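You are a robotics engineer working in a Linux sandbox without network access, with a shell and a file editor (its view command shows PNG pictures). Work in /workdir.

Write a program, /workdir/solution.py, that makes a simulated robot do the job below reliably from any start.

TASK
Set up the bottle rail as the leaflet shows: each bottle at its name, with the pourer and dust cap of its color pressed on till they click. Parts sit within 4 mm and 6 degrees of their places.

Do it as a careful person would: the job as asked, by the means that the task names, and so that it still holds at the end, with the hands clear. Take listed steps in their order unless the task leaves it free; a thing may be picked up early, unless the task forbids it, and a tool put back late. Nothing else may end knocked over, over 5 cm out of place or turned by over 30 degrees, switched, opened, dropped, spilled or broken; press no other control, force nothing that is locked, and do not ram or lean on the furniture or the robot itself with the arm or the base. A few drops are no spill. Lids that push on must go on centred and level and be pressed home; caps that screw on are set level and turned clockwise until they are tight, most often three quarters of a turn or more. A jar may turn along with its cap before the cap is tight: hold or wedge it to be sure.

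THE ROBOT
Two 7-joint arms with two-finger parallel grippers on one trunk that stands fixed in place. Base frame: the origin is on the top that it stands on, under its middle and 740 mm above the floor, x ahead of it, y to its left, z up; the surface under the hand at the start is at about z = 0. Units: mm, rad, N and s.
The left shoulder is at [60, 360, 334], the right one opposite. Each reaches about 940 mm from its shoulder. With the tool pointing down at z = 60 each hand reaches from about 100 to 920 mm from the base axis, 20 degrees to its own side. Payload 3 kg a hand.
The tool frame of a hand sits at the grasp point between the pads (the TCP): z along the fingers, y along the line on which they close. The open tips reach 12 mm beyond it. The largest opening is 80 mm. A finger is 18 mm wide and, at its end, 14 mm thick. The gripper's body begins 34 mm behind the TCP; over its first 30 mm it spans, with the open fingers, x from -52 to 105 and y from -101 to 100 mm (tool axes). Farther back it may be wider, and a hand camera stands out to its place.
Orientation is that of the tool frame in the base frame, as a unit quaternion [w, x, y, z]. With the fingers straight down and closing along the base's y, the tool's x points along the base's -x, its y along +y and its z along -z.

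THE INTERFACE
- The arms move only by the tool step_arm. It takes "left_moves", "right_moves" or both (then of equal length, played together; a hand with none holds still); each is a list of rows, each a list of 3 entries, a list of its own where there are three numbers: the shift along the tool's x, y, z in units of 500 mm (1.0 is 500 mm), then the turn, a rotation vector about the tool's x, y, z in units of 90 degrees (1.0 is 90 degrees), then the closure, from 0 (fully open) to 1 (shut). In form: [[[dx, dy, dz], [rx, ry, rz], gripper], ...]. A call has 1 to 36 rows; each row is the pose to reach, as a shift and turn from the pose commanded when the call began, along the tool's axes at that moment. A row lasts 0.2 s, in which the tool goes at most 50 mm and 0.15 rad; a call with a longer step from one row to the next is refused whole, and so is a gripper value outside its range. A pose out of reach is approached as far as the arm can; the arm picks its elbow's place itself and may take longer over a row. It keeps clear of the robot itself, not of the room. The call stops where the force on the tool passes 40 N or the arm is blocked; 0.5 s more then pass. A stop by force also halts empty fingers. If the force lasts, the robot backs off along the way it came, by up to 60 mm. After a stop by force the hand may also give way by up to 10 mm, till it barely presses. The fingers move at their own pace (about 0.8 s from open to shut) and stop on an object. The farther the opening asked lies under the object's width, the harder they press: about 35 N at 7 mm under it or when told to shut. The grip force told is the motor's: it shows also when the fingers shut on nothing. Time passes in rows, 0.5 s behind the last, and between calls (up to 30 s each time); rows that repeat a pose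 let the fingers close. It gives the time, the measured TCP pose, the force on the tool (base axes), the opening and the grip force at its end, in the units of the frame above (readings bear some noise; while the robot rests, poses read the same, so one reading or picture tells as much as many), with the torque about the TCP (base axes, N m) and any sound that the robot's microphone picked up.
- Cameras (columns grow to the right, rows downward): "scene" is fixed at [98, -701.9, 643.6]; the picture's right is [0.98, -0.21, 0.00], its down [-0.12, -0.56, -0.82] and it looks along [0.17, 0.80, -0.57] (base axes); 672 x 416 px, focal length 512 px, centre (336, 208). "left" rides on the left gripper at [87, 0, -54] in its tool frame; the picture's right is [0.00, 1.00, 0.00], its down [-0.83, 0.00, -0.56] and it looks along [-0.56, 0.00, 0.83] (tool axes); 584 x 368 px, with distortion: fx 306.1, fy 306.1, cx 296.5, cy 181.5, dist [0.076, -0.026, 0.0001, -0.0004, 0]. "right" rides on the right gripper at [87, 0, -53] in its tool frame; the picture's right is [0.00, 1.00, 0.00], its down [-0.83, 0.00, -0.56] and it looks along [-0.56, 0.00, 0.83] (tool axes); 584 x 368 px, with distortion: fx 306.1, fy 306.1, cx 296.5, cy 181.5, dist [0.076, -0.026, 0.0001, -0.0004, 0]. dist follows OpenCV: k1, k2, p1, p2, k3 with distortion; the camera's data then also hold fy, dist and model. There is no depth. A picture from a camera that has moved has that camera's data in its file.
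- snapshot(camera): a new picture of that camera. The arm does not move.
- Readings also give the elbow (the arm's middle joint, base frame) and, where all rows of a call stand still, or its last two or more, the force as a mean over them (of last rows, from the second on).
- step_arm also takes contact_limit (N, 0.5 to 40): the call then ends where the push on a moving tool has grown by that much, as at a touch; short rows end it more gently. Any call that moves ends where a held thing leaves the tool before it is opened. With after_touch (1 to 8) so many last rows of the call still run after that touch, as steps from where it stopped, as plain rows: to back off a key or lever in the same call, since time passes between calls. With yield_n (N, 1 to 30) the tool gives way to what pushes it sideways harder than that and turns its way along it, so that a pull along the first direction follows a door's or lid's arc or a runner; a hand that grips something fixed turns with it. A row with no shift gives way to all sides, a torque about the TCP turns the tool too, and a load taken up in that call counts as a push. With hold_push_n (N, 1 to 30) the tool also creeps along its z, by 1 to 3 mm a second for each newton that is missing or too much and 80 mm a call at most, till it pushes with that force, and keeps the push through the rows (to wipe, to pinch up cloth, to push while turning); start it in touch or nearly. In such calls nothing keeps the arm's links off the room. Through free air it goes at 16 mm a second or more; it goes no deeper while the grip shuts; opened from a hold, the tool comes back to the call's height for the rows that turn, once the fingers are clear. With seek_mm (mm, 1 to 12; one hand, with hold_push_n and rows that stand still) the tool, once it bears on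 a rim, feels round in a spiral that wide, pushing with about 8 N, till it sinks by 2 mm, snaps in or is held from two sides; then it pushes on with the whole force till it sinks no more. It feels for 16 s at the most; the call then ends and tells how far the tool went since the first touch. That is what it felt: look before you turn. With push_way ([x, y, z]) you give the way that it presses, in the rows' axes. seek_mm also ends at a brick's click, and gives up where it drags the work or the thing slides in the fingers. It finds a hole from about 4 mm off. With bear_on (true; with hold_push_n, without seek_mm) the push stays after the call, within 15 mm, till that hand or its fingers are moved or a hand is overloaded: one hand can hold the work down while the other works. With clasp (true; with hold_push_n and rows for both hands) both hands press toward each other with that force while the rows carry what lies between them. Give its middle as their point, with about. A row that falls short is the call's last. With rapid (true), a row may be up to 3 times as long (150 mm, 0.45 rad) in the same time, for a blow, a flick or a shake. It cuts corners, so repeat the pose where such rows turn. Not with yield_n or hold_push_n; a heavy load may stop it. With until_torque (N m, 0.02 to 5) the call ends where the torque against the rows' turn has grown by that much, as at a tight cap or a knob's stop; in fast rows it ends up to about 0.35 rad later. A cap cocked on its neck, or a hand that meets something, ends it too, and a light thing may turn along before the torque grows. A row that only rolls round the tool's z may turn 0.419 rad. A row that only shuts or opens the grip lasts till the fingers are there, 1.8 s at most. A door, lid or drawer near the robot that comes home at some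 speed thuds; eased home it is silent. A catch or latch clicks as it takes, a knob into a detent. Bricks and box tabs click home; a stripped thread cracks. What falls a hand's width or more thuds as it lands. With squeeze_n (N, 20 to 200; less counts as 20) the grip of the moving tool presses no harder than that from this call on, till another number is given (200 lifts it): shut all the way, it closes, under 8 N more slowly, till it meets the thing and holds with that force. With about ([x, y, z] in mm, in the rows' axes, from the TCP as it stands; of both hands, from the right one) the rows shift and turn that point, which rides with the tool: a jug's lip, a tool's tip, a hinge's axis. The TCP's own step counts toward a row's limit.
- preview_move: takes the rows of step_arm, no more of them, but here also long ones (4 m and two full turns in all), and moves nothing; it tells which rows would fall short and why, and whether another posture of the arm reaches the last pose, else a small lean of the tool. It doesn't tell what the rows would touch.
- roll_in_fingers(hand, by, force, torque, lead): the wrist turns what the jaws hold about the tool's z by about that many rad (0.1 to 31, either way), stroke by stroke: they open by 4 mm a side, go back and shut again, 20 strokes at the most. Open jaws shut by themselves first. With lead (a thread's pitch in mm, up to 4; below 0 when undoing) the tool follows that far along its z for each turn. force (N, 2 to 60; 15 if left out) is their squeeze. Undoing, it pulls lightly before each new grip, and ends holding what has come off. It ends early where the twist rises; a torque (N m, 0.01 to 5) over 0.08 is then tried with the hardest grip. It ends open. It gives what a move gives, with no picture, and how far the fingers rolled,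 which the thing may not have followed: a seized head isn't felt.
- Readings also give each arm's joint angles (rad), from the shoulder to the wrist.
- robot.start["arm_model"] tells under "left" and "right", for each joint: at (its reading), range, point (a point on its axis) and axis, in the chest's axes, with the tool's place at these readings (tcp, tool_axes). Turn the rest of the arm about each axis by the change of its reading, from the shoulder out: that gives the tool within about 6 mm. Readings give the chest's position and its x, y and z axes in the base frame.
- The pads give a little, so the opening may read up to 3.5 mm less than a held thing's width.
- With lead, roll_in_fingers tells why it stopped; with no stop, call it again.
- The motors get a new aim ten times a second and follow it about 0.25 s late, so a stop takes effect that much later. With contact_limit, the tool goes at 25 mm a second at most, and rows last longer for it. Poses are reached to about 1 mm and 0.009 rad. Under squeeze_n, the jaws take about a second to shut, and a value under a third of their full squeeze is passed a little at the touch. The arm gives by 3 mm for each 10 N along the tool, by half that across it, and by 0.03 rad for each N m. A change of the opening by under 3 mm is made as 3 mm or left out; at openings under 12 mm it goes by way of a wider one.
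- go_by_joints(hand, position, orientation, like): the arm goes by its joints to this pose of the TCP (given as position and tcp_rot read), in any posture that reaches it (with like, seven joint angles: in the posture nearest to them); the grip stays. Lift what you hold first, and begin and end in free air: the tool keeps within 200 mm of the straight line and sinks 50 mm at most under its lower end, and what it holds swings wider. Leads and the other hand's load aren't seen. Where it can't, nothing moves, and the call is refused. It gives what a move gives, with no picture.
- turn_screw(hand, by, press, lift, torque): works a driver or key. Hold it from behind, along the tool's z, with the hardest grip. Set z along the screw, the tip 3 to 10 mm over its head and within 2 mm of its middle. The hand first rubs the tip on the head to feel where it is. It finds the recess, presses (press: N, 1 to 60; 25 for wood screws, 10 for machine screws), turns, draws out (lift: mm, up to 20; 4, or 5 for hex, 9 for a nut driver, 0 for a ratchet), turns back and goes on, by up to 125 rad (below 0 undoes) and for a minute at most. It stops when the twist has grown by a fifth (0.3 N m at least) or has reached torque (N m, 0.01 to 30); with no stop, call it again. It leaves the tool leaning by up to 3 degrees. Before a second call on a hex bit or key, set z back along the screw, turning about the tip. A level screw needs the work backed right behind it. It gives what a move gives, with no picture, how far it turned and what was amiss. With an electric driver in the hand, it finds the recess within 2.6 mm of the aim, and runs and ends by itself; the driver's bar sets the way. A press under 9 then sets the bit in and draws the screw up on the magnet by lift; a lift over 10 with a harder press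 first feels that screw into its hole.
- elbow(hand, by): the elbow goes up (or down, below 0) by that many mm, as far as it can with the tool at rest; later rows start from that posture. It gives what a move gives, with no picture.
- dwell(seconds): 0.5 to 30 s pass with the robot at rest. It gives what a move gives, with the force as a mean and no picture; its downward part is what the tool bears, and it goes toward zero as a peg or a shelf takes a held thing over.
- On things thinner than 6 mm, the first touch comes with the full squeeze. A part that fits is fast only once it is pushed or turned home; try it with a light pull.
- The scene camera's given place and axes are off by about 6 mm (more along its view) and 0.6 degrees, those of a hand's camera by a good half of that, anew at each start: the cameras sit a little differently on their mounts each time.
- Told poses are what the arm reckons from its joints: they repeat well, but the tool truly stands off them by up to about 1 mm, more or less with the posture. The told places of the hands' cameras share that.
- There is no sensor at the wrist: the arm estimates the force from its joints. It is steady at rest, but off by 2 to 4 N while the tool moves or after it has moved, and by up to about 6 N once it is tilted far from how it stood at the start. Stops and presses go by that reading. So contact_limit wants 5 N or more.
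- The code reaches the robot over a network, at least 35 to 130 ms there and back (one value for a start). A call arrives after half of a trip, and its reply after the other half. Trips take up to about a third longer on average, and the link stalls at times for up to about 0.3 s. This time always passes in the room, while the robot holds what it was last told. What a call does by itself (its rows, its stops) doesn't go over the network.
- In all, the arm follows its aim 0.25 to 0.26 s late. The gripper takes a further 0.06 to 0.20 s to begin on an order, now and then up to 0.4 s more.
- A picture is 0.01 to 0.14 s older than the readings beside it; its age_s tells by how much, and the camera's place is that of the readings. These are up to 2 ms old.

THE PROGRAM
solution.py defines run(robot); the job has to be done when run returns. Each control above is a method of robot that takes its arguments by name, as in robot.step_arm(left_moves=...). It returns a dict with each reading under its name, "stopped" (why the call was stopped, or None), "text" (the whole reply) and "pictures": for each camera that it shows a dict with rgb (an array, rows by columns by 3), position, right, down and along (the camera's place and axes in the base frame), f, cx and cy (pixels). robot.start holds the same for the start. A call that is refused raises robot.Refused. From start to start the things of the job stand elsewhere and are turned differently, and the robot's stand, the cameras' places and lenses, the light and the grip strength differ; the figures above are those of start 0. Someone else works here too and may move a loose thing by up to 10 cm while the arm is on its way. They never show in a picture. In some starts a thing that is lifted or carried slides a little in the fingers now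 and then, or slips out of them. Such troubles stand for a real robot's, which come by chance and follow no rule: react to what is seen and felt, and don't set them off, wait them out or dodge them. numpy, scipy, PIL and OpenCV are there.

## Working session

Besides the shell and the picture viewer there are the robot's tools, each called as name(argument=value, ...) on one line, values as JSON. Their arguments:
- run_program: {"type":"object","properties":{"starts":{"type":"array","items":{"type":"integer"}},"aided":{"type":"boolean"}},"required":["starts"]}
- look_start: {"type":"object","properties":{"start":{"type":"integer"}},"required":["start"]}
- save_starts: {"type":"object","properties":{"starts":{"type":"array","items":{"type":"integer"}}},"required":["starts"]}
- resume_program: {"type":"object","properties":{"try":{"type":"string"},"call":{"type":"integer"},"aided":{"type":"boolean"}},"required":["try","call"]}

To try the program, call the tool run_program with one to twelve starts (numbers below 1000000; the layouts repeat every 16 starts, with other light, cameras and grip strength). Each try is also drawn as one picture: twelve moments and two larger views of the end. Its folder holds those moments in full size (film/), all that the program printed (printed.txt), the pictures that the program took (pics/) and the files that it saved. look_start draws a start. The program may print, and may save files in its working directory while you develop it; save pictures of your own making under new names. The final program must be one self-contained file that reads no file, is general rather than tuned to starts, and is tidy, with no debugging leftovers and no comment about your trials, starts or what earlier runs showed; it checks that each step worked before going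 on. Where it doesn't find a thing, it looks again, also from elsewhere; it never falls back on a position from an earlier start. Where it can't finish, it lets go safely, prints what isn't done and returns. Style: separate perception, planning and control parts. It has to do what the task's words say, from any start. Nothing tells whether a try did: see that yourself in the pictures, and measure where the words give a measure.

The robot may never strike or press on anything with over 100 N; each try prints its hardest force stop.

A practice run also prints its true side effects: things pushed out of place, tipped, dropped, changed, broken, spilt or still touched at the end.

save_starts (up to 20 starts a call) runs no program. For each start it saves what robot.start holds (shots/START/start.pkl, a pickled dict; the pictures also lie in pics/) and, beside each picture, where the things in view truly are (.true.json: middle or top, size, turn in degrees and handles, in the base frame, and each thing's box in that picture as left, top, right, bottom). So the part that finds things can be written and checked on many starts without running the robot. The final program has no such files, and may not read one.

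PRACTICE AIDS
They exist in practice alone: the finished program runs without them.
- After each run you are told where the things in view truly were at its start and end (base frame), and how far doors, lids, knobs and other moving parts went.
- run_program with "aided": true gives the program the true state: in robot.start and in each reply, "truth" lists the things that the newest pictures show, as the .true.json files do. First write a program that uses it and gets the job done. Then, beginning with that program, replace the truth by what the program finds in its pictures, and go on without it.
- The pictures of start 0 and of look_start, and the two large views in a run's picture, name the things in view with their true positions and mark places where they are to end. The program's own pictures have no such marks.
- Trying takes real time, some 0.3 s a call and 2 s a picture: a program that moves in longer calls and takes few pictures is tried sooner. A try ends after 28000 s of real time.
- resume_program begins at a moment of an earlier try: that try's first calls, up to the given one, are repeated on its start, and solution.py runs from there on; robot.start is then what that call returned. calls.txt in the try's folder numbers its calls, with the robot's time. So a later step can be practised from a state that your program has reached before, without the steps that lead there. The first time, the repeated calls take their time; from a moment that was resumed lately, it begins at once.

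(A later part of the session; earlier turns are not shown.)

```bash
cd /workdir; cat src/kin.py src/obst.py src/plan.py
```

```text
class Kinematics:
    """Forward and inverse kinematics of one arm, and the balls that enclose its links."""

    # Link, centre in the link's axes (y towards the robot's middle), radius.
    LINK_BALLS = (
        (0, 0, 62, 0, 62), (0, 0, -62, 0, 62), (0, 0, 0, -70, 80),
        (1, 0, 0, 70, 72), (1, 0, 0, 140, 60),
        (2, 0, 0, 205, 60), (2, 45, 0, 265, 66), (2, 82, 52, 316, 58), (2, 82, -52, 316, 58),
        (3, -45, 0, 50, 66), (3, -82, 0, 110, 58),
        (4, 0, 5, -225, 55), (4, 0, 40, -165, 45), (4, 0, 72, -110, 40), (4, 0, 82, -55, 44),
        (4, 0, 80, 0, 52),
        (5, 0, 0, 0, 54), (5, -44, 0, 0, 52), (5, -88, 0, -40, 50), (5, -88, 0, 15, 48),
        (6, 0, 0, -130, 52), (6, 0, 55, -130, 42), (6, 0, -55, -130, 42),
        (6, 0, 0, -66, 42), (6, 0, 42, -64, 36), (6, 0, -42, -64, 36), (6, 0, 78, -64, 36),
        (6, 0, -78, -64, 36), (6, 55, 0, -76, 20), (6, 91, 0, -55, 23), (6, -40, 0, -52, 26),
        (6, 0, 42, -10, 27), (6, 0, -42, -10, 27), (6, 0, 0, -10, 24),
    )
    MOVING_BALLS, ARM_BALLS, HAND_BALLS = slice(5, None), slice(5, -11), slice(-11, None)

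    def __init__(self, model, chest):
        points, axes = np.array(model["point"]), unit(np.array(model["axis"]))
        points = np.vstack([points, model["tcp"]])
        for joint, angle in enumerate(model["at"]):
            undo = turn_by(-angle * axes[joint])
            points[joint + 1:] = (points[joint + 1:] - points[joint]) @ undo.T + points[joint]
            axes[joint + 1:] = axes[joint + 1:] @ undo.T
        self.signs = np.sign(axes.sum(axis=1))
        self.limits = np.array(model["range"])
        self.shoulder = points[0] + chest
        in_plane = np.array([1.0, 0.0, 1.0])
        self.upper = (points[3] - points[0]) * in_plane
        self.fore = (points[4] - points[3]) * in_plane
        self.wrist_offset, _, self.tool_length = points[7] - points[4]

        balls = np.array(self.LINK_BALLS, float)
        self.ball_links = balls[:, 0].astype(int)
        self.ball_centres = balls[:, 1:4] * [1.0, -np.sign(self.shoulder[1]), 1.0]
        self.ball_radii = balls[:, 4]
        first, second = np.meshgrid(self.ball_links, self.ball_links, indexing="ij")
        in_hand = np.arange(len(balls)) >= len(balls) + self.HAND_BALLS.start
        on_forearm = (first == 4) & (self.ball_centres[:, 2:] < -100)
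        self.ball_pairs = np.nonzero(((first <= 1) & (second >= 5))
                                     | (((first <= 3) | on_forearm) & in_hand))

    def links(self, joints):
        """Rotations (n, 7, 3, 3) and origins (n, 7, 3) of the links; the last is the tool."""
        angles = np.atleast_2d(joints) * self.signs
        rotations, rotation = [], np.eye(3)
        for joint in range(7):
            rotation = rotation @ (turn_y if joint % 2 else turn_z)(angles[:, joint])
            rotations.append(rotation)
        shoulder = np.broadcast_to(self.shoulder, (len(angles), 3))
        elbow = shoulder + rotations[2] @ self.upper
        wrist = elbow + rotations[3] @ self.fore
        tcp = wrist + rotations[5] @ [self.wrist_offset, 0.0, self.tool_length]
        return np.stack(rotations, 1), np.stack([shoulder] * 3 + [elbow, wrist, wrist, tcp], 1)

    def pose(self, joints):
        rotations, origins = self.links(joints)
        return Pose(origins[0, 6], rotations[0, 6])

    def balls(self, joints):
        rotations, origins = self.links(joints)
        return origins[:, self.ball_links] + np.einsum(
            "nbij,bj->nbi", rotations[:, self.ball_links], self.ball_centres)

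    def surface(self, joints):
        """Points on the moving links."""
        spokes = unit(np.delete(lattice(*[(-1.0, 0.0, 1.0)] * 3), 13, axis=0))
        balls = self.balls(joints)[0, :, None] + self.ball_radii[:, None, None] * spokes
        return balls.reshape(-1, 3)

    def self_clearance(self, balls):
        first, second = self.ball_pairs
        gaps = np.linalg.norm(balls[:, first] - balls[:, second], axis=-1)
        return (gaps - self.ball_radii[first] - self.ball_radii[second]).min(axis=1)

    def limit_margin(self, joints):
        return np.minimum(joints - self.limits[:, 0], self.limits[:, 1] - joints).min(axis=-1)

    def postures(self, pose, last_joint=None):
        """Joint angles (n, 7) within the limits that reach the pose, over the last joint's range."""
        if last_joint is None:
            last_joint = np.arange(*self.limits[6], 0.08)
        q7 = np.tile(last_joint * self.signs[6], 4)
        wrist_side = np.repeat([1.0, 1.0, -1.0, -1.0], len(last_joint))
        shoulder_side = np.repeat([1.0, -1.0, 1.0, -1.0], len(last_joint))
        link6 = pose.rotation @ turn_z(-q7)
        reach = pose.position - link6 @ [self.wrist_offset, 0.0, self.tool_length] - self.shoulder
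        upper, fore = np.linalg.norm(self.upper), np.linalg.norm(self.fore)
        with np.errstate(invalid="ignore"):
            q4 = (np.arccos(((reach ** 2).sum(1) - upper ** 2 - fore ** 2) / (2 * upper * fore))
                  + np.arctan2(self.upper[0], self.upper[2]) - np.arctan2(self.fore[0], self.fore[2]))
            in4 = turn_y(-q4) @ self.upper + self.fore
            in6 = np.einsum("nji,nj->ni", link6, reach)
            q6 = (wrist_side * np.arccos(in4[:, 2] / np.hypot(in6[:, 0], in6[:, 2]))
                  - np.arctan2(in6[:, 0], in6[:, 2]))
            in5 = np.einsum("nij,nj->ni", turn_y(q6), in6)
            q5 = np.arctan2(in4[:, 1], in4[:, 0]) - np.arctan2(in5[:, 1], in5[:, 0])
            link3 = link6 @ turn_y(-q6) @ turn_z(-q5) @ turn_y(-q4)
            q2 = shoulder_side * np.arccos(np.clip(link3[:, 2, 2], -1.0, 1.0))
            q1 = np.arctan2(shoulder_side * link3[:, 1, 2], shoulder_side * link3[:, 0, 2])
            q3 = np.arctan2(shoulder_side * link3[:, 2, 1], -shoulder_side * link3[:, 2, 0])
            joints = np.stack([q1, q2, q3, q4, q5, q6, q7], 1) * self.signs
            middle = self.limits.mean(axis=1)
            joints = (joints - middle + np.pi) % (2 * np.pi) - np.pi + middle
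            return joints[self.limit_margin(joints) > 0]

    def follow(self, joints, poses):
        """Postures (n, m, 7) that go from n postures through m near poses with the least motion."""
        joints, track = np.array(joints, float, ndmin=2), []
        for pose in poses:
            for _ in range(3):
                rotations, origins = self.links(joints)
                axes = np.stack([rotations[:, j, :, 1 if j % 2 else 2] for j in range(7)], 1)
                axes *= self.signs[:, None]
                levers = (origins[:, 6:] - origins) / 300.0
                jacobian = np.concatenate([np.cross(axes, levers), axes], -1)
                rest = pose.rotation @ rotations[:, 6].transpose(0, 2, 1)
                error = np.c_[(pose.position - origins[:, 6]) / 300.0,
                              Rotation.from_matrix(rest).as_rotvec()]
                damped = jacobian.transpose(0, 2, 1) @ jacobian + 1e-3 * np.eye(6)
                step = (jacobian @ np.linalg.solve(damped, error[..., None]))[..., 0]
                joints = joints + np.clip(step, -0.5, 0.5)
            missed = np.linalg.norm(self.links(joints)[1][:, 6] - pose.position, axis=1) > 2.0
            track.append(np.where(missed[:, None], 9.0, joints))
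        return np.stack(track, 1)
class Obstacles:
    """What an arm has to keep off: points on the things, a floor and the two walls."""

    BACK_WALL, LEFT_WALL = 750.0, 790.0

    def __init__(self, points, floor=0.0):
        self.points, self.floor = np.concatenate(points), floor
        self.tree = cKDTree(self.points)

    def room_clearance(self, points):
        return np.minimum(points[..., 2] - self.floor, np.minimum(self.BACK_WALL - points[..., 0],
                                                                  self.LEFT_WALL - points[..., 1]))

    def ball_clearance(self, centres, radii):
        """The least gap of each set of balls (..., b, 3)."""
        distances = self.tree.query(centres, distance_upper_bound=150)[0]
        return (np.minimum(distances, self.room_clearance(centres)) - radii).min(axis=-1)

    def box_clearance(self, poses, boxes):
        """The least gap of boxes in the tool's axes, over the poses."""
        boxes, least = np.array(boxes, float), 40.0
        low, high = boxes[:, 0].min(axis=0) - least, boxes[:, 1].max(axis=0) + least
        near = self.points[np.linalg.norm(self.points[:, :2] - poses[0].position[:2], axis=1) < 300]
        local = np.concatenate([pose.to_local(near) for pose in poses])
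        local = local[((local > low) & (local < high)).all(axis=1), None]
        beyond = np.maximum(boxes[:, 0] - local, local - boxes[:, 1])
        gaps = np.linalg.norm(np.maximum(beyond, 0), axis=-1) + np.minimum(beyond.max(axis=-1), 0)
        return float(gaps.min(initial=least))

    def body_clearance(self, poses):
        corners = np.concatenate([box_corners(box) for box in HAND_BOXES])
        room = min(self.room_clearance(pose.to_base(corners)).min() for pose in (poses[0], poses[-1]))
        return min(self.box_clearance(poses, HAND_BOXES), float(room))


def stand_surface(shoulders):
    """Points on the robot's mast and on the feet of its arms."""
    points = [circle(height * UP, 60 if height < 135 else 32, 18) for height in range(0, 800, 15)]
    for shoulder in shoulders:
        foot = shoulder * [1, 1, 0]
        points += [circle(foot + height * UP, 75 if height < 70 else 62, 30) for height in range(0, 250, 15)]
        points.append(box_surface((140, 190, 70), 15) + foot - [80, 0, 0])
    return np.concatenate(points)
# For each kind: the heights at which the fingers may hold it with what each costs, and the leans.
GRASP_HEIGHTS = {"bottle": {143: 0.0}, "pourer": {30: 0.0, 38: 0.3, 51: 1.5}, "cap": {19: 0.0}}
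GRASP_LEANS = {
    "bottle": (0, 15, -15, 30, -30, 45, -45, 60, -60, 75),
    "pourer": (0, 15, 30, 45, -15, -30, -45),
    "cap": (0, 15, -15, -30, -38),
}
FINGER_ROOM = (20.0, 13.0, 8.0, 4.5)
LOWEST_TCP = 15.5
TRAVEL_HEIGHT = 340.0
APPROACH = 95.0
BOTTLE_TILT = 0.4
AZIMUTHS = np.radians(np.arange(0, 360, 10))


def shortfall(value, least, ample):
    """A cost that is 0 from ample up, grows to 1 at least and is infinite below that."""
    return np.where(value < least, np.inf, np.clip((ample - value) / (ample - least), 0, 1) ** 2)


def straight_line(start, end, step):
    """Poses after start, up to end, at most that many mm apart, a radian counting as 320 mm."""
    distance, angle = start.gap(end)
    count = int(max(distance, angle * 320) / step) + 1
    return [start.towards(end, (index + 1) / count) for index in range(count)]


def backed_off(pose, distance):
    return pose.shifted(-distance * pose.rotation[:, 2])


def way_up(pose):
    """Poses straight above one, the first high enough for a joint move."""
    return [pose.shifted(rise * UP) for rise in np.arange(APPROACH, max(TRAVEL_HEIGHT - pose.position[2], 130), 50)]


def width_in_fingers(held):
    """The opening that a part, given in the tool's axes, takes up."""
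    points = held.surface()
    between = (np.abs(points[:, 0]) < 12) & (points[:, 2] > -7) & (points[:, 2] < 15)
    return 2 * float(np.abs(points[between, 1]).max(initial=0.0))


def seated_pose(held, seat, rotation):
    """The tool pose, turned about as given, that stands the held part upright on the seat."""
    rotation = turn_between(rotation @ held.axis, UP) @ rotation
    return Pose(seat - rotation @ held.pose.position, rotation)


def viewing_pose(eye, target, azimuth, mount):
    """The tool pose that puts the camera at eye, looking at the target, its top towards the azimuth."""
    rotation = turn_between(-UP, unit(target - eye)) @ tool_rotation(azimuth) @ turn_z(-np.pi / 2)
    return Pose(eye, rotation).carry(mount.relative(ORIGIN))


@dataclass(frozen=True)
class Grasp:
    """A way to take a part. For one that lies, the azimuth counts from that of its axis."""
    azimuth: float
    lean: float
    height: float

    def pose(self, part):
        position = part.point(self.height)
        position[2] = max(position[2], LOWEST_TCP)
        return Pose(position, tool_rotation(self.azimuth + (0 if part.standing else part.azimuth), self.lean))

    def hold(self, part):
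        """The part in the tool's axes, once it is taken."""
        return part.at(self.pose(part).relative(part.pose))

    def doubt(self, failed):
        """What it costs that grasps like this one have failed."""
        return 0.7 * sum(abs(other.lean - self.lean) < 0.1 for other in failed)


@dataclass
class Visit:
    """A goal for the tool, with the straight ways by which it comes and leaves.

    Both ways are listed from the goal outward, and may be cut short after their first pose.
    The joint waypoints lead to the outer end of the way in; posture is the arm's after leaving.
    """
    goal: Pose
    way_in: list
    way_out: list
    cost: float = 0.0
    opening: float = 80.0
    grasp: Grasp = None
    waypoints: list = None
    posture: np.ndarray = None


class Planner:
    """Plans for one arm as it stands, among the things and beside the rest of the robot."""

    def __init__(self, kinematics, joints, scene, robot_surface, held=None):
        self.kinematics, self.joints, self.held = kinematics, joints, held
        self.scene, self.robot_surface = scene, robot_surface
        floor = 0.0 if scene.rail and scene.leaflet else LEAFLET_SIZE[2]
        self.obstacles = Obstacles(scene.surface() + [robot_surface], floor)

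    def later(self, joints, scene, held=None):
        return Planner(self.kinematics, joints, scene, self.robot_surface, held)

    # ---- Postures and joint moves

    def posture_cost(self, joints):
        """The cost of postures (..., 7) for being near a limit, the arm itself or a thing."""
        arm, flat = self.kinematics, joints.reshape(-1, 7)
        balls = arm.balls(flat)
        gaps = self.obstacles.ball_clearance(balls[:, arm.ARM_BALLS], arm.ball_radii[arm.ARM_BALLS])
        cost = (shortfall(arm.limit_margin(flat), 0.07, 0.45) + shortfall(arm.self_clearance(balls), 6, 45)
                + shortfall(gaps, 10, 70))
        return cost.reshape(joints.shape[:-1])

    def clearances(self, joints):
        """For postures (n, 7): the gap of the arm and its load to the things, and to itself."""
        arm, held = self.kinematics, self.held
        balls = arm.balls(joints)
        gaps = self.obstacles.ball_clearance(balls[:, arm.MOVING_BALLS], arm.ball_radii[arm.MOVING_BALLS])
        if held:
            rotations, origins = arm.links(joints)
            heights = np.linspace(0, held.shape.length, 6)
            centres = origins[:, 6:] + np.einsum("nij,bj->nbi", rotations[:, 6], held.point(heights[:, None]))
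            gaps = np.minimum(gaps, self.obstacles.ball_clearance(centres, held.shape.radius_at(heights)))
            if held.kind == "bottle":
                gaps[(rotations[:, 6] @ held.axis)[:, 2] < np.cos(BOTTLE_TILT)] = -np.inf
        return gaps, arm.self_clearance(balls)

    def leg_is_clear(self, start, end):
        """Whether a joint move keeps its distance, which may be less only near a tight end."""
        shares = np.linspace(0, 1, 8 + int(np.abs(end - start).max() * 12))[:, None]
        joints = start + shares * (end - start)
        tcps = self.kinematics.links(joints)[1][:, 6]
        astray = np.linalg.norm(tcps - tcps[0] - shares * (tcps[-1] - tcps[0]), axis=1)
        if astray.max() > 150 or tcps[:, 2].min() < tcps[[0, -1], 2].min() - 30:
            return False
        gaps, inner = self.clearances(joints)
        needed = np.minimum(*(gaps[end] - 3 + 0.15 * np.linalg.norm(tcps - tcps[end], axis=1) for end in (0, -1)))
        return bool((gaps > np.minimum(needed, 40)).all() and inner.min() > min(8, inner[0] - 2, inner[-1] - 2))

    def roadmap(self, end):
        """Postures with much room round them, spread along the way to end."""
        arm, random = self.kinematics, np.random.default_rng(0)
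        shares = random.uniform(-0.15, 1.15, (500, 1)).clip(0, 1)
        joints = (self.joints + shares * (end - self.joints)
                  + random.normal(0, 1, (500, 7)) * random.uniform(0.1, 0.6, (500, 1)))
        if self.held and self.held.kind == "bottle":
            rotations, origins = (frames[:, 6] for frames in arm.links(joints))
            upright = Pose(origins, turn_between(rotations @ self.held.axis, UP) @ rotations)
            joints = arm.follow(joints, [upright, upright])[:, -1]
        gaps, inner = self.clearances(joints)
        return joints[(gaps > 55) & (inner > 15) & (arm.limit_margin(joints) > 0.15)][:60]

    def joint_way(self, end):
        """Postures that lead clear of everything to end, or None."""
        if self.leg_is_clear(self.joints, end):
            return [end]
        nodes = np.vstack([end, self.joints, self.roadmap(end)])
        lengths, clear = np.linalg.norm(nodes[:, None] - nodes, axis=-1) + 0.6, set()
        for _ in range(200):
            onward = dijkstra(lengths, indices=0, return_predecessors=True)[1]
            if onward[1] < 0:
                break
            path = [1]
            while path[-1]:
                path.append(onward[path[-1]])
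            for leg in zip(path, path[1:]):
                if leg not in clear and not self.leg_is_clear(*nodes[list(leg)]):
                    lengths[leg] = lengths[leg[::-1]] = 0.0
                    break
                clear.add(leg)
            else:
                return list(nodes[path[1:]])
        return None

    def along(self, postures, way):
        """How far each posture best goes along a way: the cost, the count of poses, the last posture."""
        track = self.kinematics.follow(postures, way)
        costs = np.maximum.accumulate(self.posture_cost(track), axis=1) + 0.25 * np.arange(len(way))[::-1]
        ends = costs.argmin(axis=1)
        return costs.min(axis=1), ends + 1, track[np.arange(len(track)), ends]

    def cheapest(self, visits, limit=np.inf):
        """The visit that the arm does best, with its ways and waypoints settled, or None."""
        ranked, best = [], None
        for visit in visits:
            postures = self.kinematics.postures(visit.goal) if visit.cost < limit else []
            if len(postures):
                fixed = (visit.cost + 0.1 * np.linalg.norm(postures - self.joints, axis=1)
                         + 0.15 * np.abs(postures[:, 2]))
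                own = self.posture_cost(postures)
                order = [index for index in np.argsort(fixed + own)[:30:3] if fixed[index] + own[index] < limit]
                if order:
                    ranked.append(((fixed + own)[order[0]], visit, postures[order], fixed[order], own[order]))
        for bound, visit, postures, fixed, own in sorted(ranked, key=lambda entry: entry[0])[:12]:
            if bound >= limit - 0.05:
                break
            cost_in, count_in, entries = self.along(postures, visit.way_in)
            cost_out, count_out, exits = self.along(postures, visit.way_out)
            costs = fixed + np.maximum(own, np.maximum(cost_in, cost_out))
            for index in np.argsort(costs)[:2]:
                waypoints = costs[index] < limit and self.joint_way(entries[index])
                if waypoints:
                    limit = costs[index]
                    best = replace(visit, cost=limit, waypoints=waypoints, posture=exits[index],
                                   way_in=visit.way_in[:count_in[index]], way_out=visit.way_out[:count_out[index]])
                    break
        return best

    def plan_pose(self, poses):
        """The best visit to any one of some poses in free air."""
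        costs = [float(shortfall(self.obstacles.body_clearance([pose]), 25, 60)) for pose in poses]
        return self.cheapest([Visit(pose, [pose], [pose], cost) for pose, cost in zip(poses, costs)])

    # ---- Taking and placing

    def hand_visit(self, goal, way_in, way_out, held):
        """A visit at which the fingers open round the part, costed for their room and the hand's."""
        poses = [goal] + straight_line(goal, way_in[0], 22) + straight_line(goal, way_out[0], 22)
        cost = float(shortfall(self.obstacles.body_clearance(poses), 5, 25))
        if not np.isfinite(cost):
            return Visit(goal, way_in, way_out, cost)
        openings = np.clip(width_in_fingers(held) + np.array(FINGER_ROOM), 12.5, 80)
        gaps = np.array([self.obstacles.box_clearance(poses, finger_boxes(opening)) for opening in openings])
        costs = 0.3 * np.arange(len(openings)) + 3.5 * shortfall(gaps, -1.5, 8) ** 1.5
        way_in, way_out = (way[:1] + list(takewhile(lambda pose: self.obstacles.body_clearance([pose]) > 15, way[1:]))
                           for way in (way_in, way_out))
        return Visit(goal, way_in, way_out, cost + float(costs.min()), float(openings[costs.argmin()]))

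    def taking(self, part, grasp):
        goal = grasp.pose(part)
        hover = backed_off(goal, APPROACH)
        way_in = [hover] + [hover.shifted(rise * UP) for rise in np.arange(50, 260 - hover.position[2], 50)]
        way_out = way_up(goal) if part.standing else way_in
        return replace(self.hand_visit(goal, way_in, way_out, grasp.hold(part)), grasp=grasp)

    def letting_go(self, goal):
        return self.hand_visit(goal, way_up(goal), way_up(goal), self.held)

    def plan_place(self, limit=np.inf):
        """The visit that puts the held part on its seat, or None."""
        seat, upright = self.scene.seat(self.held), turn_between(self.held.axis, UP)
        goals = [seated_pose(self.held, seat, turn_z(azimuth) @ upright) for azimuth in AZIMUTHS]
        return self.cheapest([self.letting_go(goal) for goal in goals], limit)

    def plan_take(self, part, limit=np.inf, failed=()):
        """The visit that takes the part so that it can then be put on its seat, or None."""
        scene, best = self.scene.without(part), None
        beside = self.later(self.joints, scene)
        for cost, grasps in grasp_groups(part, failed):
            if cost + 0.4 >= limit:
                break
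            take = self.cheapest([beside.taking(part, grasp) for grasp in grasps], limit - cost)
            place = take and self.later(take.posture, scene, take.grasp.hold(part)).plan_place(
                limit - cost - take.cost)
            if place:
                limit = cost + take.cost + place.cost
                best = replace(take, cost=limit)
        return best

    def plan_grab(self, part, limit=np.inf, failed=()):
        """The visit that takes the part in any way, a lying one even across its axis, or None."""
        beside, visits = self.later(self.joints, self.scene.without(part)), []
        leans = GRASP_LEANS[part.kind] if part.standing else (0, 15, -20, -35)
        for azimuth, lean, (height, cost) in product(np.radians(np.arange(0, 360, 15)), np.radians(leans),
                                                     GRASP_HEIGHTS[part.kind].items()):
            grasp = Grasp(azimuth, lean, height)
            twist = 0.0 if part.standing else np.arcsin(abs(np.sin(azimuth)))
            cost += abs(np.sin(2 * twist)) + twist + 0.3 * abs(lean) + grasp.doubt(failed)
            if twist < (1.6 if part.kind == "cap" else 0.6) and cost < limit and fits_hand(part, grasp):
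                visit = beside.taking(part, grasp)
                visits.append(replace(visit, cost=visit.cost + cost))
        return self.cheapest(visits, limit)

    def plan_put_down(self, part, limit=np.inf):
        """The visit that puts the held part down, to rest like the given one, or None."""
        return self.cheapest([self.letting_go(part.pose.carry(self.held.pose.relative(ORIGIN)))], limit)

    def plan_release(self, as_it_lay):
        """The visit that gets rid of the held part: where and as it lay, or else on a free spot."""
        visit = self.plan_put_down(as_it_lay, 3.0)
        rotations = [as_it_lay.pose.rotation @ self.held.pose.rotation.T]
        if self.held.kind != "bottle":
            rotations.append(tool_rotation(0.0))
        for rotation, spot in product(rotations, self.free_spots(as_it_lay.middle)):
            if visit:
                break
            height = max(-(self.held.surface() @ rotation[2]).min(), LOWEST_TCP)
            visit = self.cheapest([self.letting_go(Pose(np.r_[spot, height], turn_z(azimuth) @ rotation))
                                   for azimuth in AZIMUTHS[::2]])
        return visit

    def way_clear(self, tool):
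        """A short step up or back that gives the hand more room, or None if it has enough."""
        steps = [tool.shifted(30 * UP), backed_off(tool, 30)]
        postures = [self.kinematics.follow(self.joints, [pose])[0, 0] for pose in steps]
        now, *gaps = self.clearances(np.array([self.joints, *postures]))[0]
        gaps = np.where(self.kinematics.limit_margin(np.array(postures)) > 0, gaps, -np.inf) + [10, 0]
        return steps[gaps.argmax()] if now < 30 and np.isfinite(gaps.max()) else None

    def free_spots(self, near, count=5):
        """Places on the table between the arms' feet with much room round them."""
        spots = lattice(np.arange(170, 600, 20.0), np.arange(-450, 451, 20.0))
        low = self.obstacles.points[self.obstacles.points[:, 2] < 250, :2]
        worth = np.minimum(cKDTree(low).query(spots)[0], 140) - 0.06 * np.linalg.norm(spots - near[:2], axis=1)
        for _ in range(count):
            spot = spots[worth.argmax()]
            worth[np.linalg.norm(spots - spot, axis=1) < 90] = -np.inf
            yield spot


def plan_move_aside(part, carrier, takers):
    """Where and how turned the carrier best puts the part down, so that one of the takers can seat it."""
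    best, limit = None, np.inf
    for spot in carrier.free_spots(part.middle):
        for turn in np.radians([0, 45, -45, 90, -90, 135, -135, 180]):
            position = np.r_[spot, part.pose.position[2]]
            moved = part.at(Pose(position, turn_z(turn) @ part.pose.rotation))
            put = carrier.plan_put_down(moved, min(limit, 3.0))
            for taker in takers if put else ():
                take = taker.later(taker.joints, taker.scene.with_part(moved)).plan_take(moved, min(limit, 4.0))
                if take and take.cost + put.cost < limit:
                    best, limit = moved, take.cost + put.cost
            if limit < 3.2:
                return best
        if best:
            return best
    return None


def fits_hand(part, grasp):
    return Obstacles([part.surface()]).box_clearance([grasp.pose(part)], HAND_BOXES) > 2.0


def grasp_groups(part, failed):
    """Grasps of the part, in groups that hold it alike, with what each hold costs; best first."""
    sides, groups = [AZIMUTHS] if part.standing else [[0.0], [np.pi]], []
    for lean, azimuths, (height, cost) in product(np.radians(GRASP_LEANS[part.kind]), sides,
                                                  GRASP_HEIGHTS[part.kind].items()):
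        grasps = [Grasp(azimuth, lean, height) for azimuth in azimuths]
        axis = grasps[0].hold(part).axis
        slant = np.arctan2(-axis[0], -axis[2])
        if abs(slant) < 1.75 and fits_hand(part, grasps[0]):
            cost += 0.3 * abs(lean) + 0.5 * slant ** 2 + max(-slant - 0.3, 0) + grasps[0].doubt(failed)
            groups.append((cost, grasps))
    return sorted(groups, key=lambda group: group[0])
```

```bash
cd /workdir; grep -n -E "REFUSED|MISHAP|OUT-OF|==== choose|truth moved|real " runs/015_start5/dev.txt | cut -c1-330 | tail -32; cat runs/015_start5/printed.txt
```

```text
191:==== choose right green pourer [ 386. -225.   35.]  az 130 lean 15 h 38 open 50 cost 1.2 cpu 13
221:199  271   (truth moved) green pourer [415.0, 114.0, 208.0] -> [415.0, 114.0, 177.0] 0
225:==== choose left yellow pourer [353. -79.  17.]  az 0 lean -15 h 30 open 49 cost 1.6 cpu 8
256:232  323   (truth moved) yellow pourer [281.0, 49.0, 207.0] -> [280.0, 51.0, 177.0] 0
260:==== choose left blue pourer [ 332. -298.   17.]  az 0 lean 0 h 51 open 13 cost 5.1 cpu 5
289:262  370   (truth moved) blue pourer [217.0, 15.0, 207.0] -> [216.0, 19.0, 177.0] 0
300:==== choose right blue cap [ 255. -376.    8.]  az 0 lean -38 h 19 open 38 cost 2.4 cpu 7
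309:277  399   (truth moved) blue dust cap [254.0, -375.0, 8.0] -> [318.0, -389.0, 8.0] 93
310:277  399 MISHAP the blue cap has moved
313:==== choose right green cap [ 224. -299.    8.]  az 0 lean -38 h 19 open 38 cost 2.4 cpu 6
344:311  446   (truth moved) green dust cap [417.0, 113.0, 218.0] -> [417.0, 113.0, 199.0] 0
348:==== choose right blue cap [ 254. -375.    8.]  az 0 lean -30 h 19 open 36 cost 2.6 cpu 4
355:318  460 MISHAP the blue cap lies otherwise than planned
357:==== choose right red cap [ 261. -100.    8.]  az 0 lean -15 h 19 open 36 cost 3.3 cpu 4
387:350  501   (truth moved) red dust cap [349.0, 82.0, 219.0] -> [349.0, 82.0, 199.0] 0
391:==== choose right blue cap [ 318. -390.    8.]  az 0 lean -15 h 19 open 36 cost 3.2 cpu 4
420:383  550   (truth moved) blue dust cap [216.0, 19.0, 218.0] -> [217.0, 18.0, 199.0] 0
424:==== choose left yellow cap [ 163. -110.    8.] aside az 150 lean -35 h 19 open 54 cost 2.4 cpu 7
447:406  606 MISHAP a move was refused: it found no way there; nothing moved
448:406  606   REFUSED go_by_joints left a move was refused: it found no way there; nothing moved [206.18260255079463, -181.8495833284549, 110.70389849843818] [1.2475748033638296, 0.42326650877033656, 0.18448103069819505, 2.147377157000296, -1.055277232632958, 0.8108045324326183, -0.856953969108182] [ 1.105  0.15  -0.288  2.149 
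450:407  608 MISHAP a move was refused: it found no way there; nothing moved
451:407  608   REFUSED go_by_joints left a move was refused: it found no way there; nothing moved [206.18260255079463, -181.8495833284549, 110.70389849843818] [1.2475748033638296, 0.42326650877033656, 0.18448103069819505, 2.147377157000296, -1.055277232632958, 0.8108045324326183, -0.856953969108182] [ 1.147  0.286 -0.023  2.147 
453:408  609 MISHAP a move was refused: it found no way there; nothing moved
454:408  609   REFUSED go_by_joints left a move was refused: it found no way there; nothing moved [206.18260255079463, -181.8495833284549, 110.70389849843818] [1.2475748033638296, 0.42326650877033656, 0.18448103069819505, 2.147377157000296, -1.055277232632958, 0.8108045324326183, -0.856953969108182] [ 1.227  0.351  0.049  2.152 
457:411  614   st l 10  [162.5, -108.5, 269.1] F [0.3, -0.6, 0.5] w 12.0 2.4 [1.15 0.2  0.09 1.96 0.26 1.54 0.41]  OUT-OF-REACH
458:411  614 MISHAP the left arm stopped short
461:414  618   st l 10  [161.9, -108.1, 275.8] F [0.1, -1.0, 0.9] w 12.1 2.5 [1.03 0.19 0.22 1.96 0.24 1.55 0.43]  OUT-OF-REACH
462:414  618 MISHAP the left arm stopped short
464:416  620   st l 10  [162.0, -108.4, 276.4] F [-1.0, -0.8, 0.8] w 12.0 1.8 [1.02 0.19 0.23 1.96 0.24 1.55 0.43]  OUT-OF-REACH
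465:416  620 MISHAP the left arm stopped short
466:417  621   st l 35 8.0 [161.9, -108.4, 276.6] F [-1.0, -0.8, 0.9] w 12.0 2.0 [1.02 0.19 0.23 1.96 0.24 1.55 0.43]  OUT-OF-REACH
468:418  622 real 924 cpu 128
The blue bottle is in place.
The yellow bottle is in place.
The red bottle is in place.
The green bottle is in place.
The red pourer is in place.
The green pourer is in place.
The yellow pourer is in place.
The blue pourer is in place.
Trying again: the blue cap has moved.
The green cap is in place.
Trying again: the blue cap lies otherwise than planned.
The red cap is in place.
The blue cap is in place.
Trying again: a move was refused: it found no way there; nothing moved.
Trying again: the left arm stopped short.
Trying again: the left arm stopped short.
Trying again: the left arm stopped short.
Stopped: the yellow cap cannot be put down.
Not done: yellow cap.
```

```bash
cd /workdir; grep -n -E "REFUSED|MISHAP|OUT-OF|==== choose|truth moved|real " runs/015_start0/dev.txt | cut -c1-330 | tail -22; tail -1 runs/015_start3/dev.txt; ls -la --time-style=full-iso runs/015_start*/dev.txt
```

```text
420:366  595   REFUSED go_by_joints right a move was refused: it found no way there; nothing moved [165.1632629358118, -96.98728543537455, 106.49994459719127] [-0.19710107060122706, -0.23431494879327927, 1.139268443884185, 2.933442965276414, -1.819229201793127, -0.17471166496129553, -1.1234909963264865] [-0.346 -0.208  0.958  2.
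422:==== choose right red cap [279. -72.   8.] aside az 90 lean 0 h 19 open 59 cost 2.3 cpu 8
446:==== choose right red cap [278. 243.   8.]  az 0 lean -15 h 19 open 36 cost 1.9 cpu 3
451:393  654   (truth moved) red dust cap [278.0, -72.0, 8.0] -> [276.0, 244.0, 8.0] 93
478:421  688   (truth moved) red dust cap [375.0, 58.0, 220.0] -> [375.0, 58.0, 199.0] 0
482:==== choose left yellow cap [184. -76.   8.]  az 0 lean -30 h 19 open 37 cost 3.2 cpu 5
486:425  705 MISHAP a move was refused: it found no way there; nothing moved
487:425  705   REFUSED go_by_joints left a move was refused: it found no way there; nothing moved [147.3525994981164, -112.2032185063257, 147.77242949263376] [0.32481223905806367, 0.8671457863641989, 1.328493869256197, 2.1239499881103816, -1.0948828648570894, 1.571027210850697, -0.12992100342761043] [ 0.023  0.632  1.19   2.124 
489:426  707 MISHAP a move was refused: it found no way there; nothing moved
490:426  707   REFUSED go_by_joints left a move was refused: it found no way there; nothing moved [147.3525994981164, -112.2032185063257, 147.77242949263376] [0.32481223905806367, 0.8671457863641989, 1.328493869256197, 2.1239499881103816, -1.0948828648570894, 1.571027210850697, -0.12992100342761043] [ 0.192  0.712  1.23   2.129 
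491:426  707 MISHAP a move was refused: it found no way there; nothing moved
492:426  707   REFUSED go_by_joints left a move was refused: it found no way there; nothing moved [163.60593336465953, -147.73498170417756, 148.42266275417242] [0.2584061195290318, 0.7895728931820994, 1.2792469346280986, 2.126474994055191, -1.0359414324285448, 1.2725136054253485, -0.08346050171380522] [ 0.192  0.712  1.23   2.12
494:==== choose left yellow cap [184. -76.   8.]  az 0 lean -30 h 19 open 37 cost 3.7 cpu 4
495:426  707 MISHAP a move was refused: it found no way there; nothing moved
496:426  707   REFUSED go_by_joints left a move was refused: it found no way there; nothing moved [147.3525994981164, -112.2032185063257, 147.77242949263376] [0.32481223905806367, 0.8671457863641989, 1.328493869256197, 2.1239499881103816, -1.0948828648570894, 1.571027210850697, -0.12992100342761043] [ 0.192  0.712  1.23   2.129 
497:426  707 MISHAP a move was refused: it found no way there; nothing moved
498:426  707   REFUSED go_by_joints left a move was refused: it found no way there; nothing moved [163.60593336465953, -147.73498170417756, 148.42266275417242] [0.2584061195290318, 0.7895728931820994, 1.2792469346280986, 2.126474994055191, -1.0359414324285448, 1.2725136054253485, -0.08346050171380522] [ 0.192  0.712  1.23   2.12
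499:426  707 MISHAP a move was refused: it found no way there; nothing moved
500:426  707   REFUSED go_by_joints left a move was refused: it found no way there; nothing moved [176.27682959001953, -166.38883131048152, 154.58180868537548] [0.2252030597645159, 0.7507864465910496, 1.2546234673140493, 2.1277374970275957, -1.0064707162142723, 1.1232568027126741, -0.060230250856902603] [ 0.192  0.712  1.23   2.
502:==== choose left yellow cap [184. -76.   8.]  az 0 lean -15 h 19 open 36 cost 3.8 cpu 2
532:459  751   (truth moved) yellow dust cap [302.0, 47.0, 218.0] -> [303.0, 48.0, 199.0] 0
544:467  767 real 1088 cpu 177
414  678 real 976 cpu 172
-rw-r--r-- 1 agent agent 56709 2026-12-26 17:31:25.386358568 +0000 runs/015_start0/dev.txt
-rw-r--r-- 1 agent agent 46501 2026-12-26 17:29:32.506363637 +0000 runs/015_start3/dev.txt
-rw-r--r-- 1 agent agent 48183 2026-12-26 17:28:40.934365953 +0000 runs/015_start5/dev.txt
```

```bash
cd /workdir; sed -n '424,468p' runs/015_start5/dev.txt | grep -v '^            ' | cut -c1-230; grep REFUSED runs/015_start0/dev.txt | cut -c1-420 | head -8
```

```text
==== choose left yellow cap [ 163. -110.    8.] aside az 150 lean -35 h 19 open 54 cost 2.4 cpu 7
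385  561   gj r [ 471. -163.  396.] dq 0.76 dt 9.3 off 0.01 [ 1.31 -0.92 -1.02  2.69  0.97  0.48 -1.76] 
386  565   gj r [ 330. -560.  444.] dq 1.93 dt 3.9 off 0.00 [-0.62 -0.71 -0.01  2.43 -0.01  1.42 -0.13] 
387  567   gj l [397.  21. 336.] dq 0.93 dt 2.4 off 0.07 [0.32 0.11 0.46 1.9  0.04 1.63 0.46] 
388  569   gj l [ 200. -146.  243.] dq 0.34 dt 2.0 off 0.01 [0.59 0.45 0.7  1.8  0.03 1.53 0.56] 
389  571   st l 1  [199.9, -145.8, 243.4] F [-0.5, 0.2, -0.1] w 54.3 0.1 [0.59 0.45 0.7  1.8  0.03 1.52 0.56] 
390  573   st l 5  [199.7, -146.3, 92.8] F [0.8, -0.7, -0.4] w 54.3 0.0 [ 0.67  0.7   0.6   1.85 -0.09  1.25  0.56] 
392  574 find_parts 
393  575   st l 2  [176.7, -124.4, 46.9] F [0.1, -1.7, 1.1] w 54.3 0.0 [ 0.69  0.73  0.58  1.95 -0.11  1.12  0.57] 
396  577   st l 1  [173.7, -121.1, 40.0] F [-0.3, -1.8, -0.3] w 54.3 0.0 [ 0.69  0.74  0.58  1.97 -0.11  1.1   0.57] 
397  579   st l 7 8.0 [160.5, -109.8, 15.7] F [0.6, -0.8, 0.9] w 54.3 0.1 [ 0.7   0.76  0.56  2.01 -0.13  1.03  0.58] 
397  579 take_hold 0.94 err(depth,lat,z) [0.8 0.4 0.2] tilt 94/94 yaw 166/167
398  580   st l 1  [160.5, -109.8, 15.8] F [0.7, -0.8, 1.0] w 30.4 0.1 [ 0.7   0.76  0.56  2.01 -0.13  1.03  0.58] 
399  581   st l 1  [160.5, -109.8, 15.7] F [0.9, -0.8, 0.9] w 26.4 0.1 [ 0.7   0.76  0.56  2.01 -0.13  1.03  0.58] 
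400  583   st l 1  [160.4, -109.8, 15.7] F [0.9, -0.8, 0.8] w 22.4 0.2 [ 0.7   0.76  0.56  2.01 -0.13  1.03  0.58] 
401  584   st l 1  [160.4, -109.8, 15.6] F [1.0, -0.9, 0.3] w 18.5 0.0 [ 0.7   0.76  0.56  2.01 -0.13  1.03  0.58] 
402  585   st l 1  [160.4, -109.8, 15.5] F [1.0, -0.6, 0.5] w 14.4 0.0 [ 0.7   0.76  0.56  2.01 -0.13  1.03  0.58] 
403  586   st l 1  [160.4, -109.8, 15.5] F [0.8, -0.8, 0.4] w 12.3 4.1 [ 0.7   0.76  0.56  2.01 -0.13  1.03  0.58] 
404  589   st l 10  [200.1, -147.2, 243.7] F [0.1, -0.2, 0.1] w 12.3 3.2 [0.62 0.44 0.67 1.79 0.04 1.53 0.54] 
404  589 plan_move_aside [ 203. -182.    8.]
405  604   gj l [380. -67. 239.] dq 0.51 dt 15.3 off 0.01 [ 0.76  0.29  0.32  1.93 -0.46  1.37  0.03] 
406  606   gj l [502. -88. 286.] dq 0.88 dt 2.1 off 0.06 [ 1.1   0.15 -0.29  2.15 -0.88  0.49 -0.84] 
406  606 MISHAP a move was refused: it found no way there; nothing moved
406  606   REFUSED go_by_joints left a move was refused: it found no way there; nothing moved [206.18260255079463, -181.8495833284549, 110.70389849843818] [1.2475748033638296, 0.42326650877033656, 0.18448103069819505, 2.1473771570
407  608   gj l [ 360. -160.  190.] dq 0.26 dt 2.0 off 0.03 [ 1.15  0.29 -0.02  2.15 -0.98  0.65 -0.85] 
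407  608 MISHAP a move was refused: it found no way there; nothing moved
407  608   REFUSED go_by_joints left a move was refused: it found no way there; nothing moved [206.18260255079463, -181.8495833284549, 110.70389849843818] [1.2475748033638296, 0.42326650877033656, 0.18448103069819505, 2.1473771570
408  609   gj l [ 284. -177.  148.] dq 0.08 dt 0.9 off 0.03 [ 1.23  0.35  0.05  2.15 -1.01  0.72 -0.85] 
408  609 MISHAP a move was refused: it found no way there; nothing moved
408  609   REFUSED go_by_joints left a move was refused: it found no way there; nothing moved [206.18260255079463, -181.8495833284549, 110.70389849843818] [1.2475748033638296, 0.42326650877033656, 0.18448103069819505, 2.1473771570
409  611   gj l [431. -46. 282.] dq 0.45 dt 1.7 off 0.08 [ 1.08  0.12 -0.07  2.08 -0.67  1.14 -0.4 ] 
410  613   gj l [ 162. -108.  311.] dq 0.92 dt 2.0 off 0.08 [1.16 0.15 0.09 1.91 0.25 1.64 0.43] 
411  614   st l 10  [162.5, -108.5, 269.1] F [0.3, -0.6, 0.5] w 12.0 2.4 [1.15 0.2  0.09 1.96 0.26 1.54 0.41]  OUT-OF-REACH
411  614 MISHAP the left arm stopped short
412  616   gj l [250. -86. 361.] dq 0.19 dt 2.0 off 0.01 [1.06 0.   0.02 1.95 0.21 1.54 0.42] 
413  617   gj l [ 162. -108.  311.] dq 0.20 dt 1.1 off 0.01 [1.03 0.16 0.22 1.91 0.24 1.63 0.44] 
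414  618   st l 10  [161.9, -108.1, 275.8] F [0.1, -1.0, 0.9] w 12.1 2.5 [1.03 0.19 0.22 1.96 0.24 1.55 0.43]  OUT-OF-REACH
414  618 MISHAP the left arm stopped short
415  619   gj l [ 162. -108.  311.] dq 0.07 dt 1.0 off 0.01 [1.02 0.15 0.23 1.92 0.24 1.62 0.44] 
416  620   st l 10  [162.0, -108.4, 276.4] F [-1.0, -0.8, 0.8] w 12.0 1.8 [1.02 0.19 0.23 1.96 0.24 1.55 0.43]  OUT-OF-REACH
416  620 MISHAP the left arm stopped short
417  621   st l 35 8.0 [161.9, -108.4, 276.6] F [-1.0, -0.8, 0.9] w 12.0 2.0 [1.02 0.19 0.23 1.96 0.24 1.55 0.43]  OUT-OF-REACH
418  622   st l 1  [162.0, -108.4, 276.5] F [-1.0, -0.8, 0.9] w 26.9 0.1 [1.02 0.19 0.23 1.96 0.24 1.55 0.43]  HEARD thud, thud
418  622 real 924 cpu 128
364  592   REFUSED go_by_joints right a move was refused: it found no way there; nothing moved [165.1632629358118, -96.98728543537455, 106.49994459719127] [-0.19710107060122706, -0.23431494879327927, 1.139268443884185, 2.933442965276414, -1.819229201793127, -0.17471166496129553, -1.1234909963264865] [-0.892 -0.136  0.48   2.773 -1.698 -0.297 -0.646]
365  594   REFUSED go_by_joints right a move was refused: it found no way there; nothing moved [165.1632629358118, -96.98728543537455, 106.49994459719127] [-0.19710107060122706, -0.23431494879327927, 1.139268443884185, 2.933442965276414, -1.819229201793127, -0.17471166496129553, -1.1234909963264865] [-0.517 -0.18   0.791  2.838 -1.819 -0.223 -0.817]
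366  595   REFUSED go_by_joints right a move was refused: it found no way there; nothing moved [165.1632629358118, -96.98728543537455, 106.49994459719127] [-0.19710107060122706, -0.23431494879327927, 1.139268443884185, 2.933442965276414, -1.819229201793127, -0.17471166496129553, -1.1234909963264865] [-0.346 -0.208  0.958  2.887 -1.819 -0.194 -0.969]
425  705   REFUSED go_by_joints left a move was refused: it found no way there; nothing moved [147.3525994981164, -112.2032185063257, 147.77242949263376] [0.32481223905806367, 0.8671457863641989, 1.328493869256197, 2.1239499881103816, -1.0948828648570894, 1.571027210850697, -0.12992100342761043] [ 0.023  0.632  1.19   2.124 -0.925  0.436  0.082]
426  707   REFUSED go_by_joints left a move was refused: it found no way there; nothing moved [147.3525994981164, -112.2032185063257, 147.77242949263376] [0.32481223905806367, 0.8671457863641989, 1.328493869256197, 2.1239499881103816, -1.0948828648570894, 1.571027210850697, -0.12992100342761043] [ 0.192  0.712  1.23   2.129 -0.977  0.974 -0.037]
426  707   REFUSED go_by_joints left a move was refused: it found no way there; nothing moved [163.60593336465953, -147.73498170417756, 148.42266275417242] [0.2584061195290318, 0.7895728931820994, 1.2792469346280986, 2.126474994055191, -1.0359414324285448, 1.2725136054253485, -0.08346050171380522] [ 0.192  0.712  1.23   2.129 -0.977  0.974 -0.037]
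426  707   REFUSED go_by_joints left a move was refused: it found no way there; nothing moved [147.3525994981164, -112.2032185063257, 147.77242949263376] [0.32481223905806367, 0.8671457863641989, 1.328493869256197, 2.1239499881103816, -1.0948828648570894, 1.571027210850697, -0.12992100342761043] [ 0.192  0.712  1.23   2.129 -0.977  0.974 -0.037]
426  707   REFUSED go_by_joints left a move was refused: it found no way there; nothing moved [163.60593336465953, -147.73498170417756, 148.42266275417242] [0.2584061195290318, 0.7895728931820994, 1.2792469346280986, 2.126474994055191, -1.0359414324285448, 1.2725136054253485, -0.08346050171380522] [ 0.192  0.712  1.23   2.129 -0.977  0.974 -0.037]
```

```bash
cd /workdir; ls runs/015_start5 runs/015_start5/film; tail -12 runs/015_start5/calls.txt | cut -c1-500; sed -n 1,140p src/p1_common.py
```

```text
runs/015_start5:
calls.txt
dev.txt
film
film.png
looks.pkl
pics
printed.txt
solution.py

runs/015_start5/film:
00_0s.png
01_22s.png
02_60s.png
03_90s.png
04_119s.png
05_151s.png
06_195s.png
07_256s.png
08_316s.png
09_419s.png
10_518s.png
11_622s.png
407 608.4 s go_by_joints
408 609.3 s go_by_joints
409 611.0 s go_by_joints
410 613.0 s go_by_joints
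411 614.1 s step_arm
412 616.1 s go_by_joints
413 617.2 s go_by_joints
414 618.1 s step_arm
415 619.1 s go_by_joints
416 620.1 s step_arm
417 620.8 s step_arm
418 621.8 s step_arm
"""Sets up the bottle rail: the bottles into their wells, then the pourers, then the dust caps.

The file has four parts:
  shapes      the known sizes of the things, and the record of where they are
  perception  finds and measures the things in the pictures of the hand cameras
  planning    kinematics, clearances, and the choice of grasps and paths
  control     moves the arms, checks each step and runs the job

Units are mm, rad, N and s; places are in the base frame unless said otherwise.
"""
import copy
from collections import Counter, defaultdict
from contextlib import suppress
from dataclasses import dataclass, field, replace
from functools import cached_property
from itertools import product, takewhile

import cv2
import numpy as np
from scipy.ndimage import map_coordinates
from scipy.sparse.csgraph import dijkstra
from scipy.spatial import cKDTree
from scipy.spatial.transform import Rotation

# ======================================================================================
# Shapes
# ======================================================================================

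COLOURS = ("blue", "yellow", "red", "green")
UP = np.array([0.0, 0.0, 1.0])

RAIL_SIZE = (304.0, 84.0, 50.0)
WELL_OFFSETS = (-111.0, -37.0, 37.0, 111.0)
WELL_RADIUS = 27.5
BLOCK_SIZE = (204.0, 48.0, 28.0)
LEAFLET_SIZE = (420.0, 193.0, 265.0)
LABEL = (50.5, 93.3)
CAP_WIDTH, CAP_BORE = 14.8, 10.8
RIM_HEIGHT, RIM_RADII = 154.8, (10.8, 13.3)

# Opposite corners of the boxes that enclose the hand's body, and a finger from its face on.
HAND_BOXES = (
    ((-21, -103, -100), (21, 103, -34)), ((-32, -45, -108), (32, 45, -72)),
    ((-53, -18, -76), (-21, 18, -36)), ((21, -6, -98), (80, 6, -58)), ((72, -17, -75), (111, 17, -34)),
)
FINGER_BOXES = (
    ((-9, 0, -6), (9, 14, 10)), ((-6, 0, 10), (6, 14, 12)),
    ((-10, 7, -18), (10, 21, -6)), ((-11, 12, -34), (11, 27, -18)),
)
# Straight edges of a finger pad, from the middle of its face: start, end, points to measure.
PAD_EDGES = (
    ((8.7, 0.8, 9.56), (8.7, 7.8, 9.56), 10),
    ((8.42, 9.35, 8.0), (8.42, 9.4, -5.0), 20),
    ((8.0, 8.22, -5.44), (-8.0, 8.22, -5.44), 16),
    ((-8.7, 0.6, -5.44), (-8.7, 7.4, -5.44), 10),
    ((-8.7, -0.1, -5.2), (-8.7, -0.17, -1.0), 8),
)


def unit(vector):
    return vector / np.linalg.norm(vector, axis=-1, keepdims=True)


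def turn_y(angle):
    c, s = np.cos(angle), np.sin(angle)
    zero, one = np.zeros_like(c), np.ones_like(c)
    return np.stack([c, zero, s, zero, one, zero, -s, zero, c], -1).reshape(np.shape(c) + (3, 3))


def turn_z(angle):
    c, s = np.cos(angle), np.sin(angle)
    zero, one = np.zeros_like(c), np.ones_like(c)
    return np.stack([c, -s, zero, s, c, zero, zero, zero, one], -1).reshape(np.shape(c) + (3, 3))


def turn_by(rotation_vector):
    return Rotation.from_rotvec(rotation_vector).as_matrix()


def turn_between(a, b):
    """The least rotation that takes the direction a to the direction b."""
    normal = np.cross(a, b) + [0.0, 1e-12, 0.0]
    sine = np.linalg.norm(normal, axis=-1, keepdims=True)
    return turn_by(normal / sine * np.arctan2(sine, (a * b).sum(axis=-1, keepdims=True)))


def angle_between(a, b):
    return float(np.arccos(np.clip(a @ b, -1.0, 1.0)))


def direction(azimuth, elevation=0.0):
    flat = np.cos(elevation)
    return np.array([flat * np.cos(azimuth), flat * np.sin(azimuth), np.sin(elevation)])


def lattice(*steps):
    return np.stack(np.meshgrid(*steps, indexing="ij"), -1).reshape(-1, len(steps))


def circle(centre, radius, count):
    angles = np.arange(count) * 2 * np.pi / count
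    return centre + radius * np.c_[np.cos(angles), np.sin(angles), np.zeros(count)]


def box_corners(box):
    return lattice(*np.transpose(box))


def box_surface(size, spacing):
    """Points on the top and the sides of a box that stands on the origin."""
    points = lattice(*(np.linspace(-1, 1, int(length / spacing) + 2) for length in size))
    outer = (np.abs(points[:, :2]).max(axis=1) == 1) | (points[:, 2] == 1)
    return (points[outer] + UP) * size / 2


def finger_boxes(opening):
    """Boxes that enclose the two fingers, in the tool's axes."""
    boxes = np.array(FINGER_BOXES, float) + [0, opening / 2, 0]
    return np.concatenate([boxes, np.sort(boxes * [1, -1, 1], axis=1)])


@dataclass(frozen=True)
class Pose:
    position: np.ndarray
    rotation: np.ndarray

    def shifted(self, shift):
        return Pose(self.position + shift, self.rotation)

    def to_base(self, points):
        return np.asarray(points, float) @ self.rotation.T + self.position

    def to_local(self, points):
        return (np.asarray(points, float) - self.position) @ self.rotation

    def carry(self, local):
        """The pose in the base frame of what has that pose in this one's axes."""
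        return Pose(self.to_base(local.position), self.rotation @ local.rotation)

    def relative(self, other):
```

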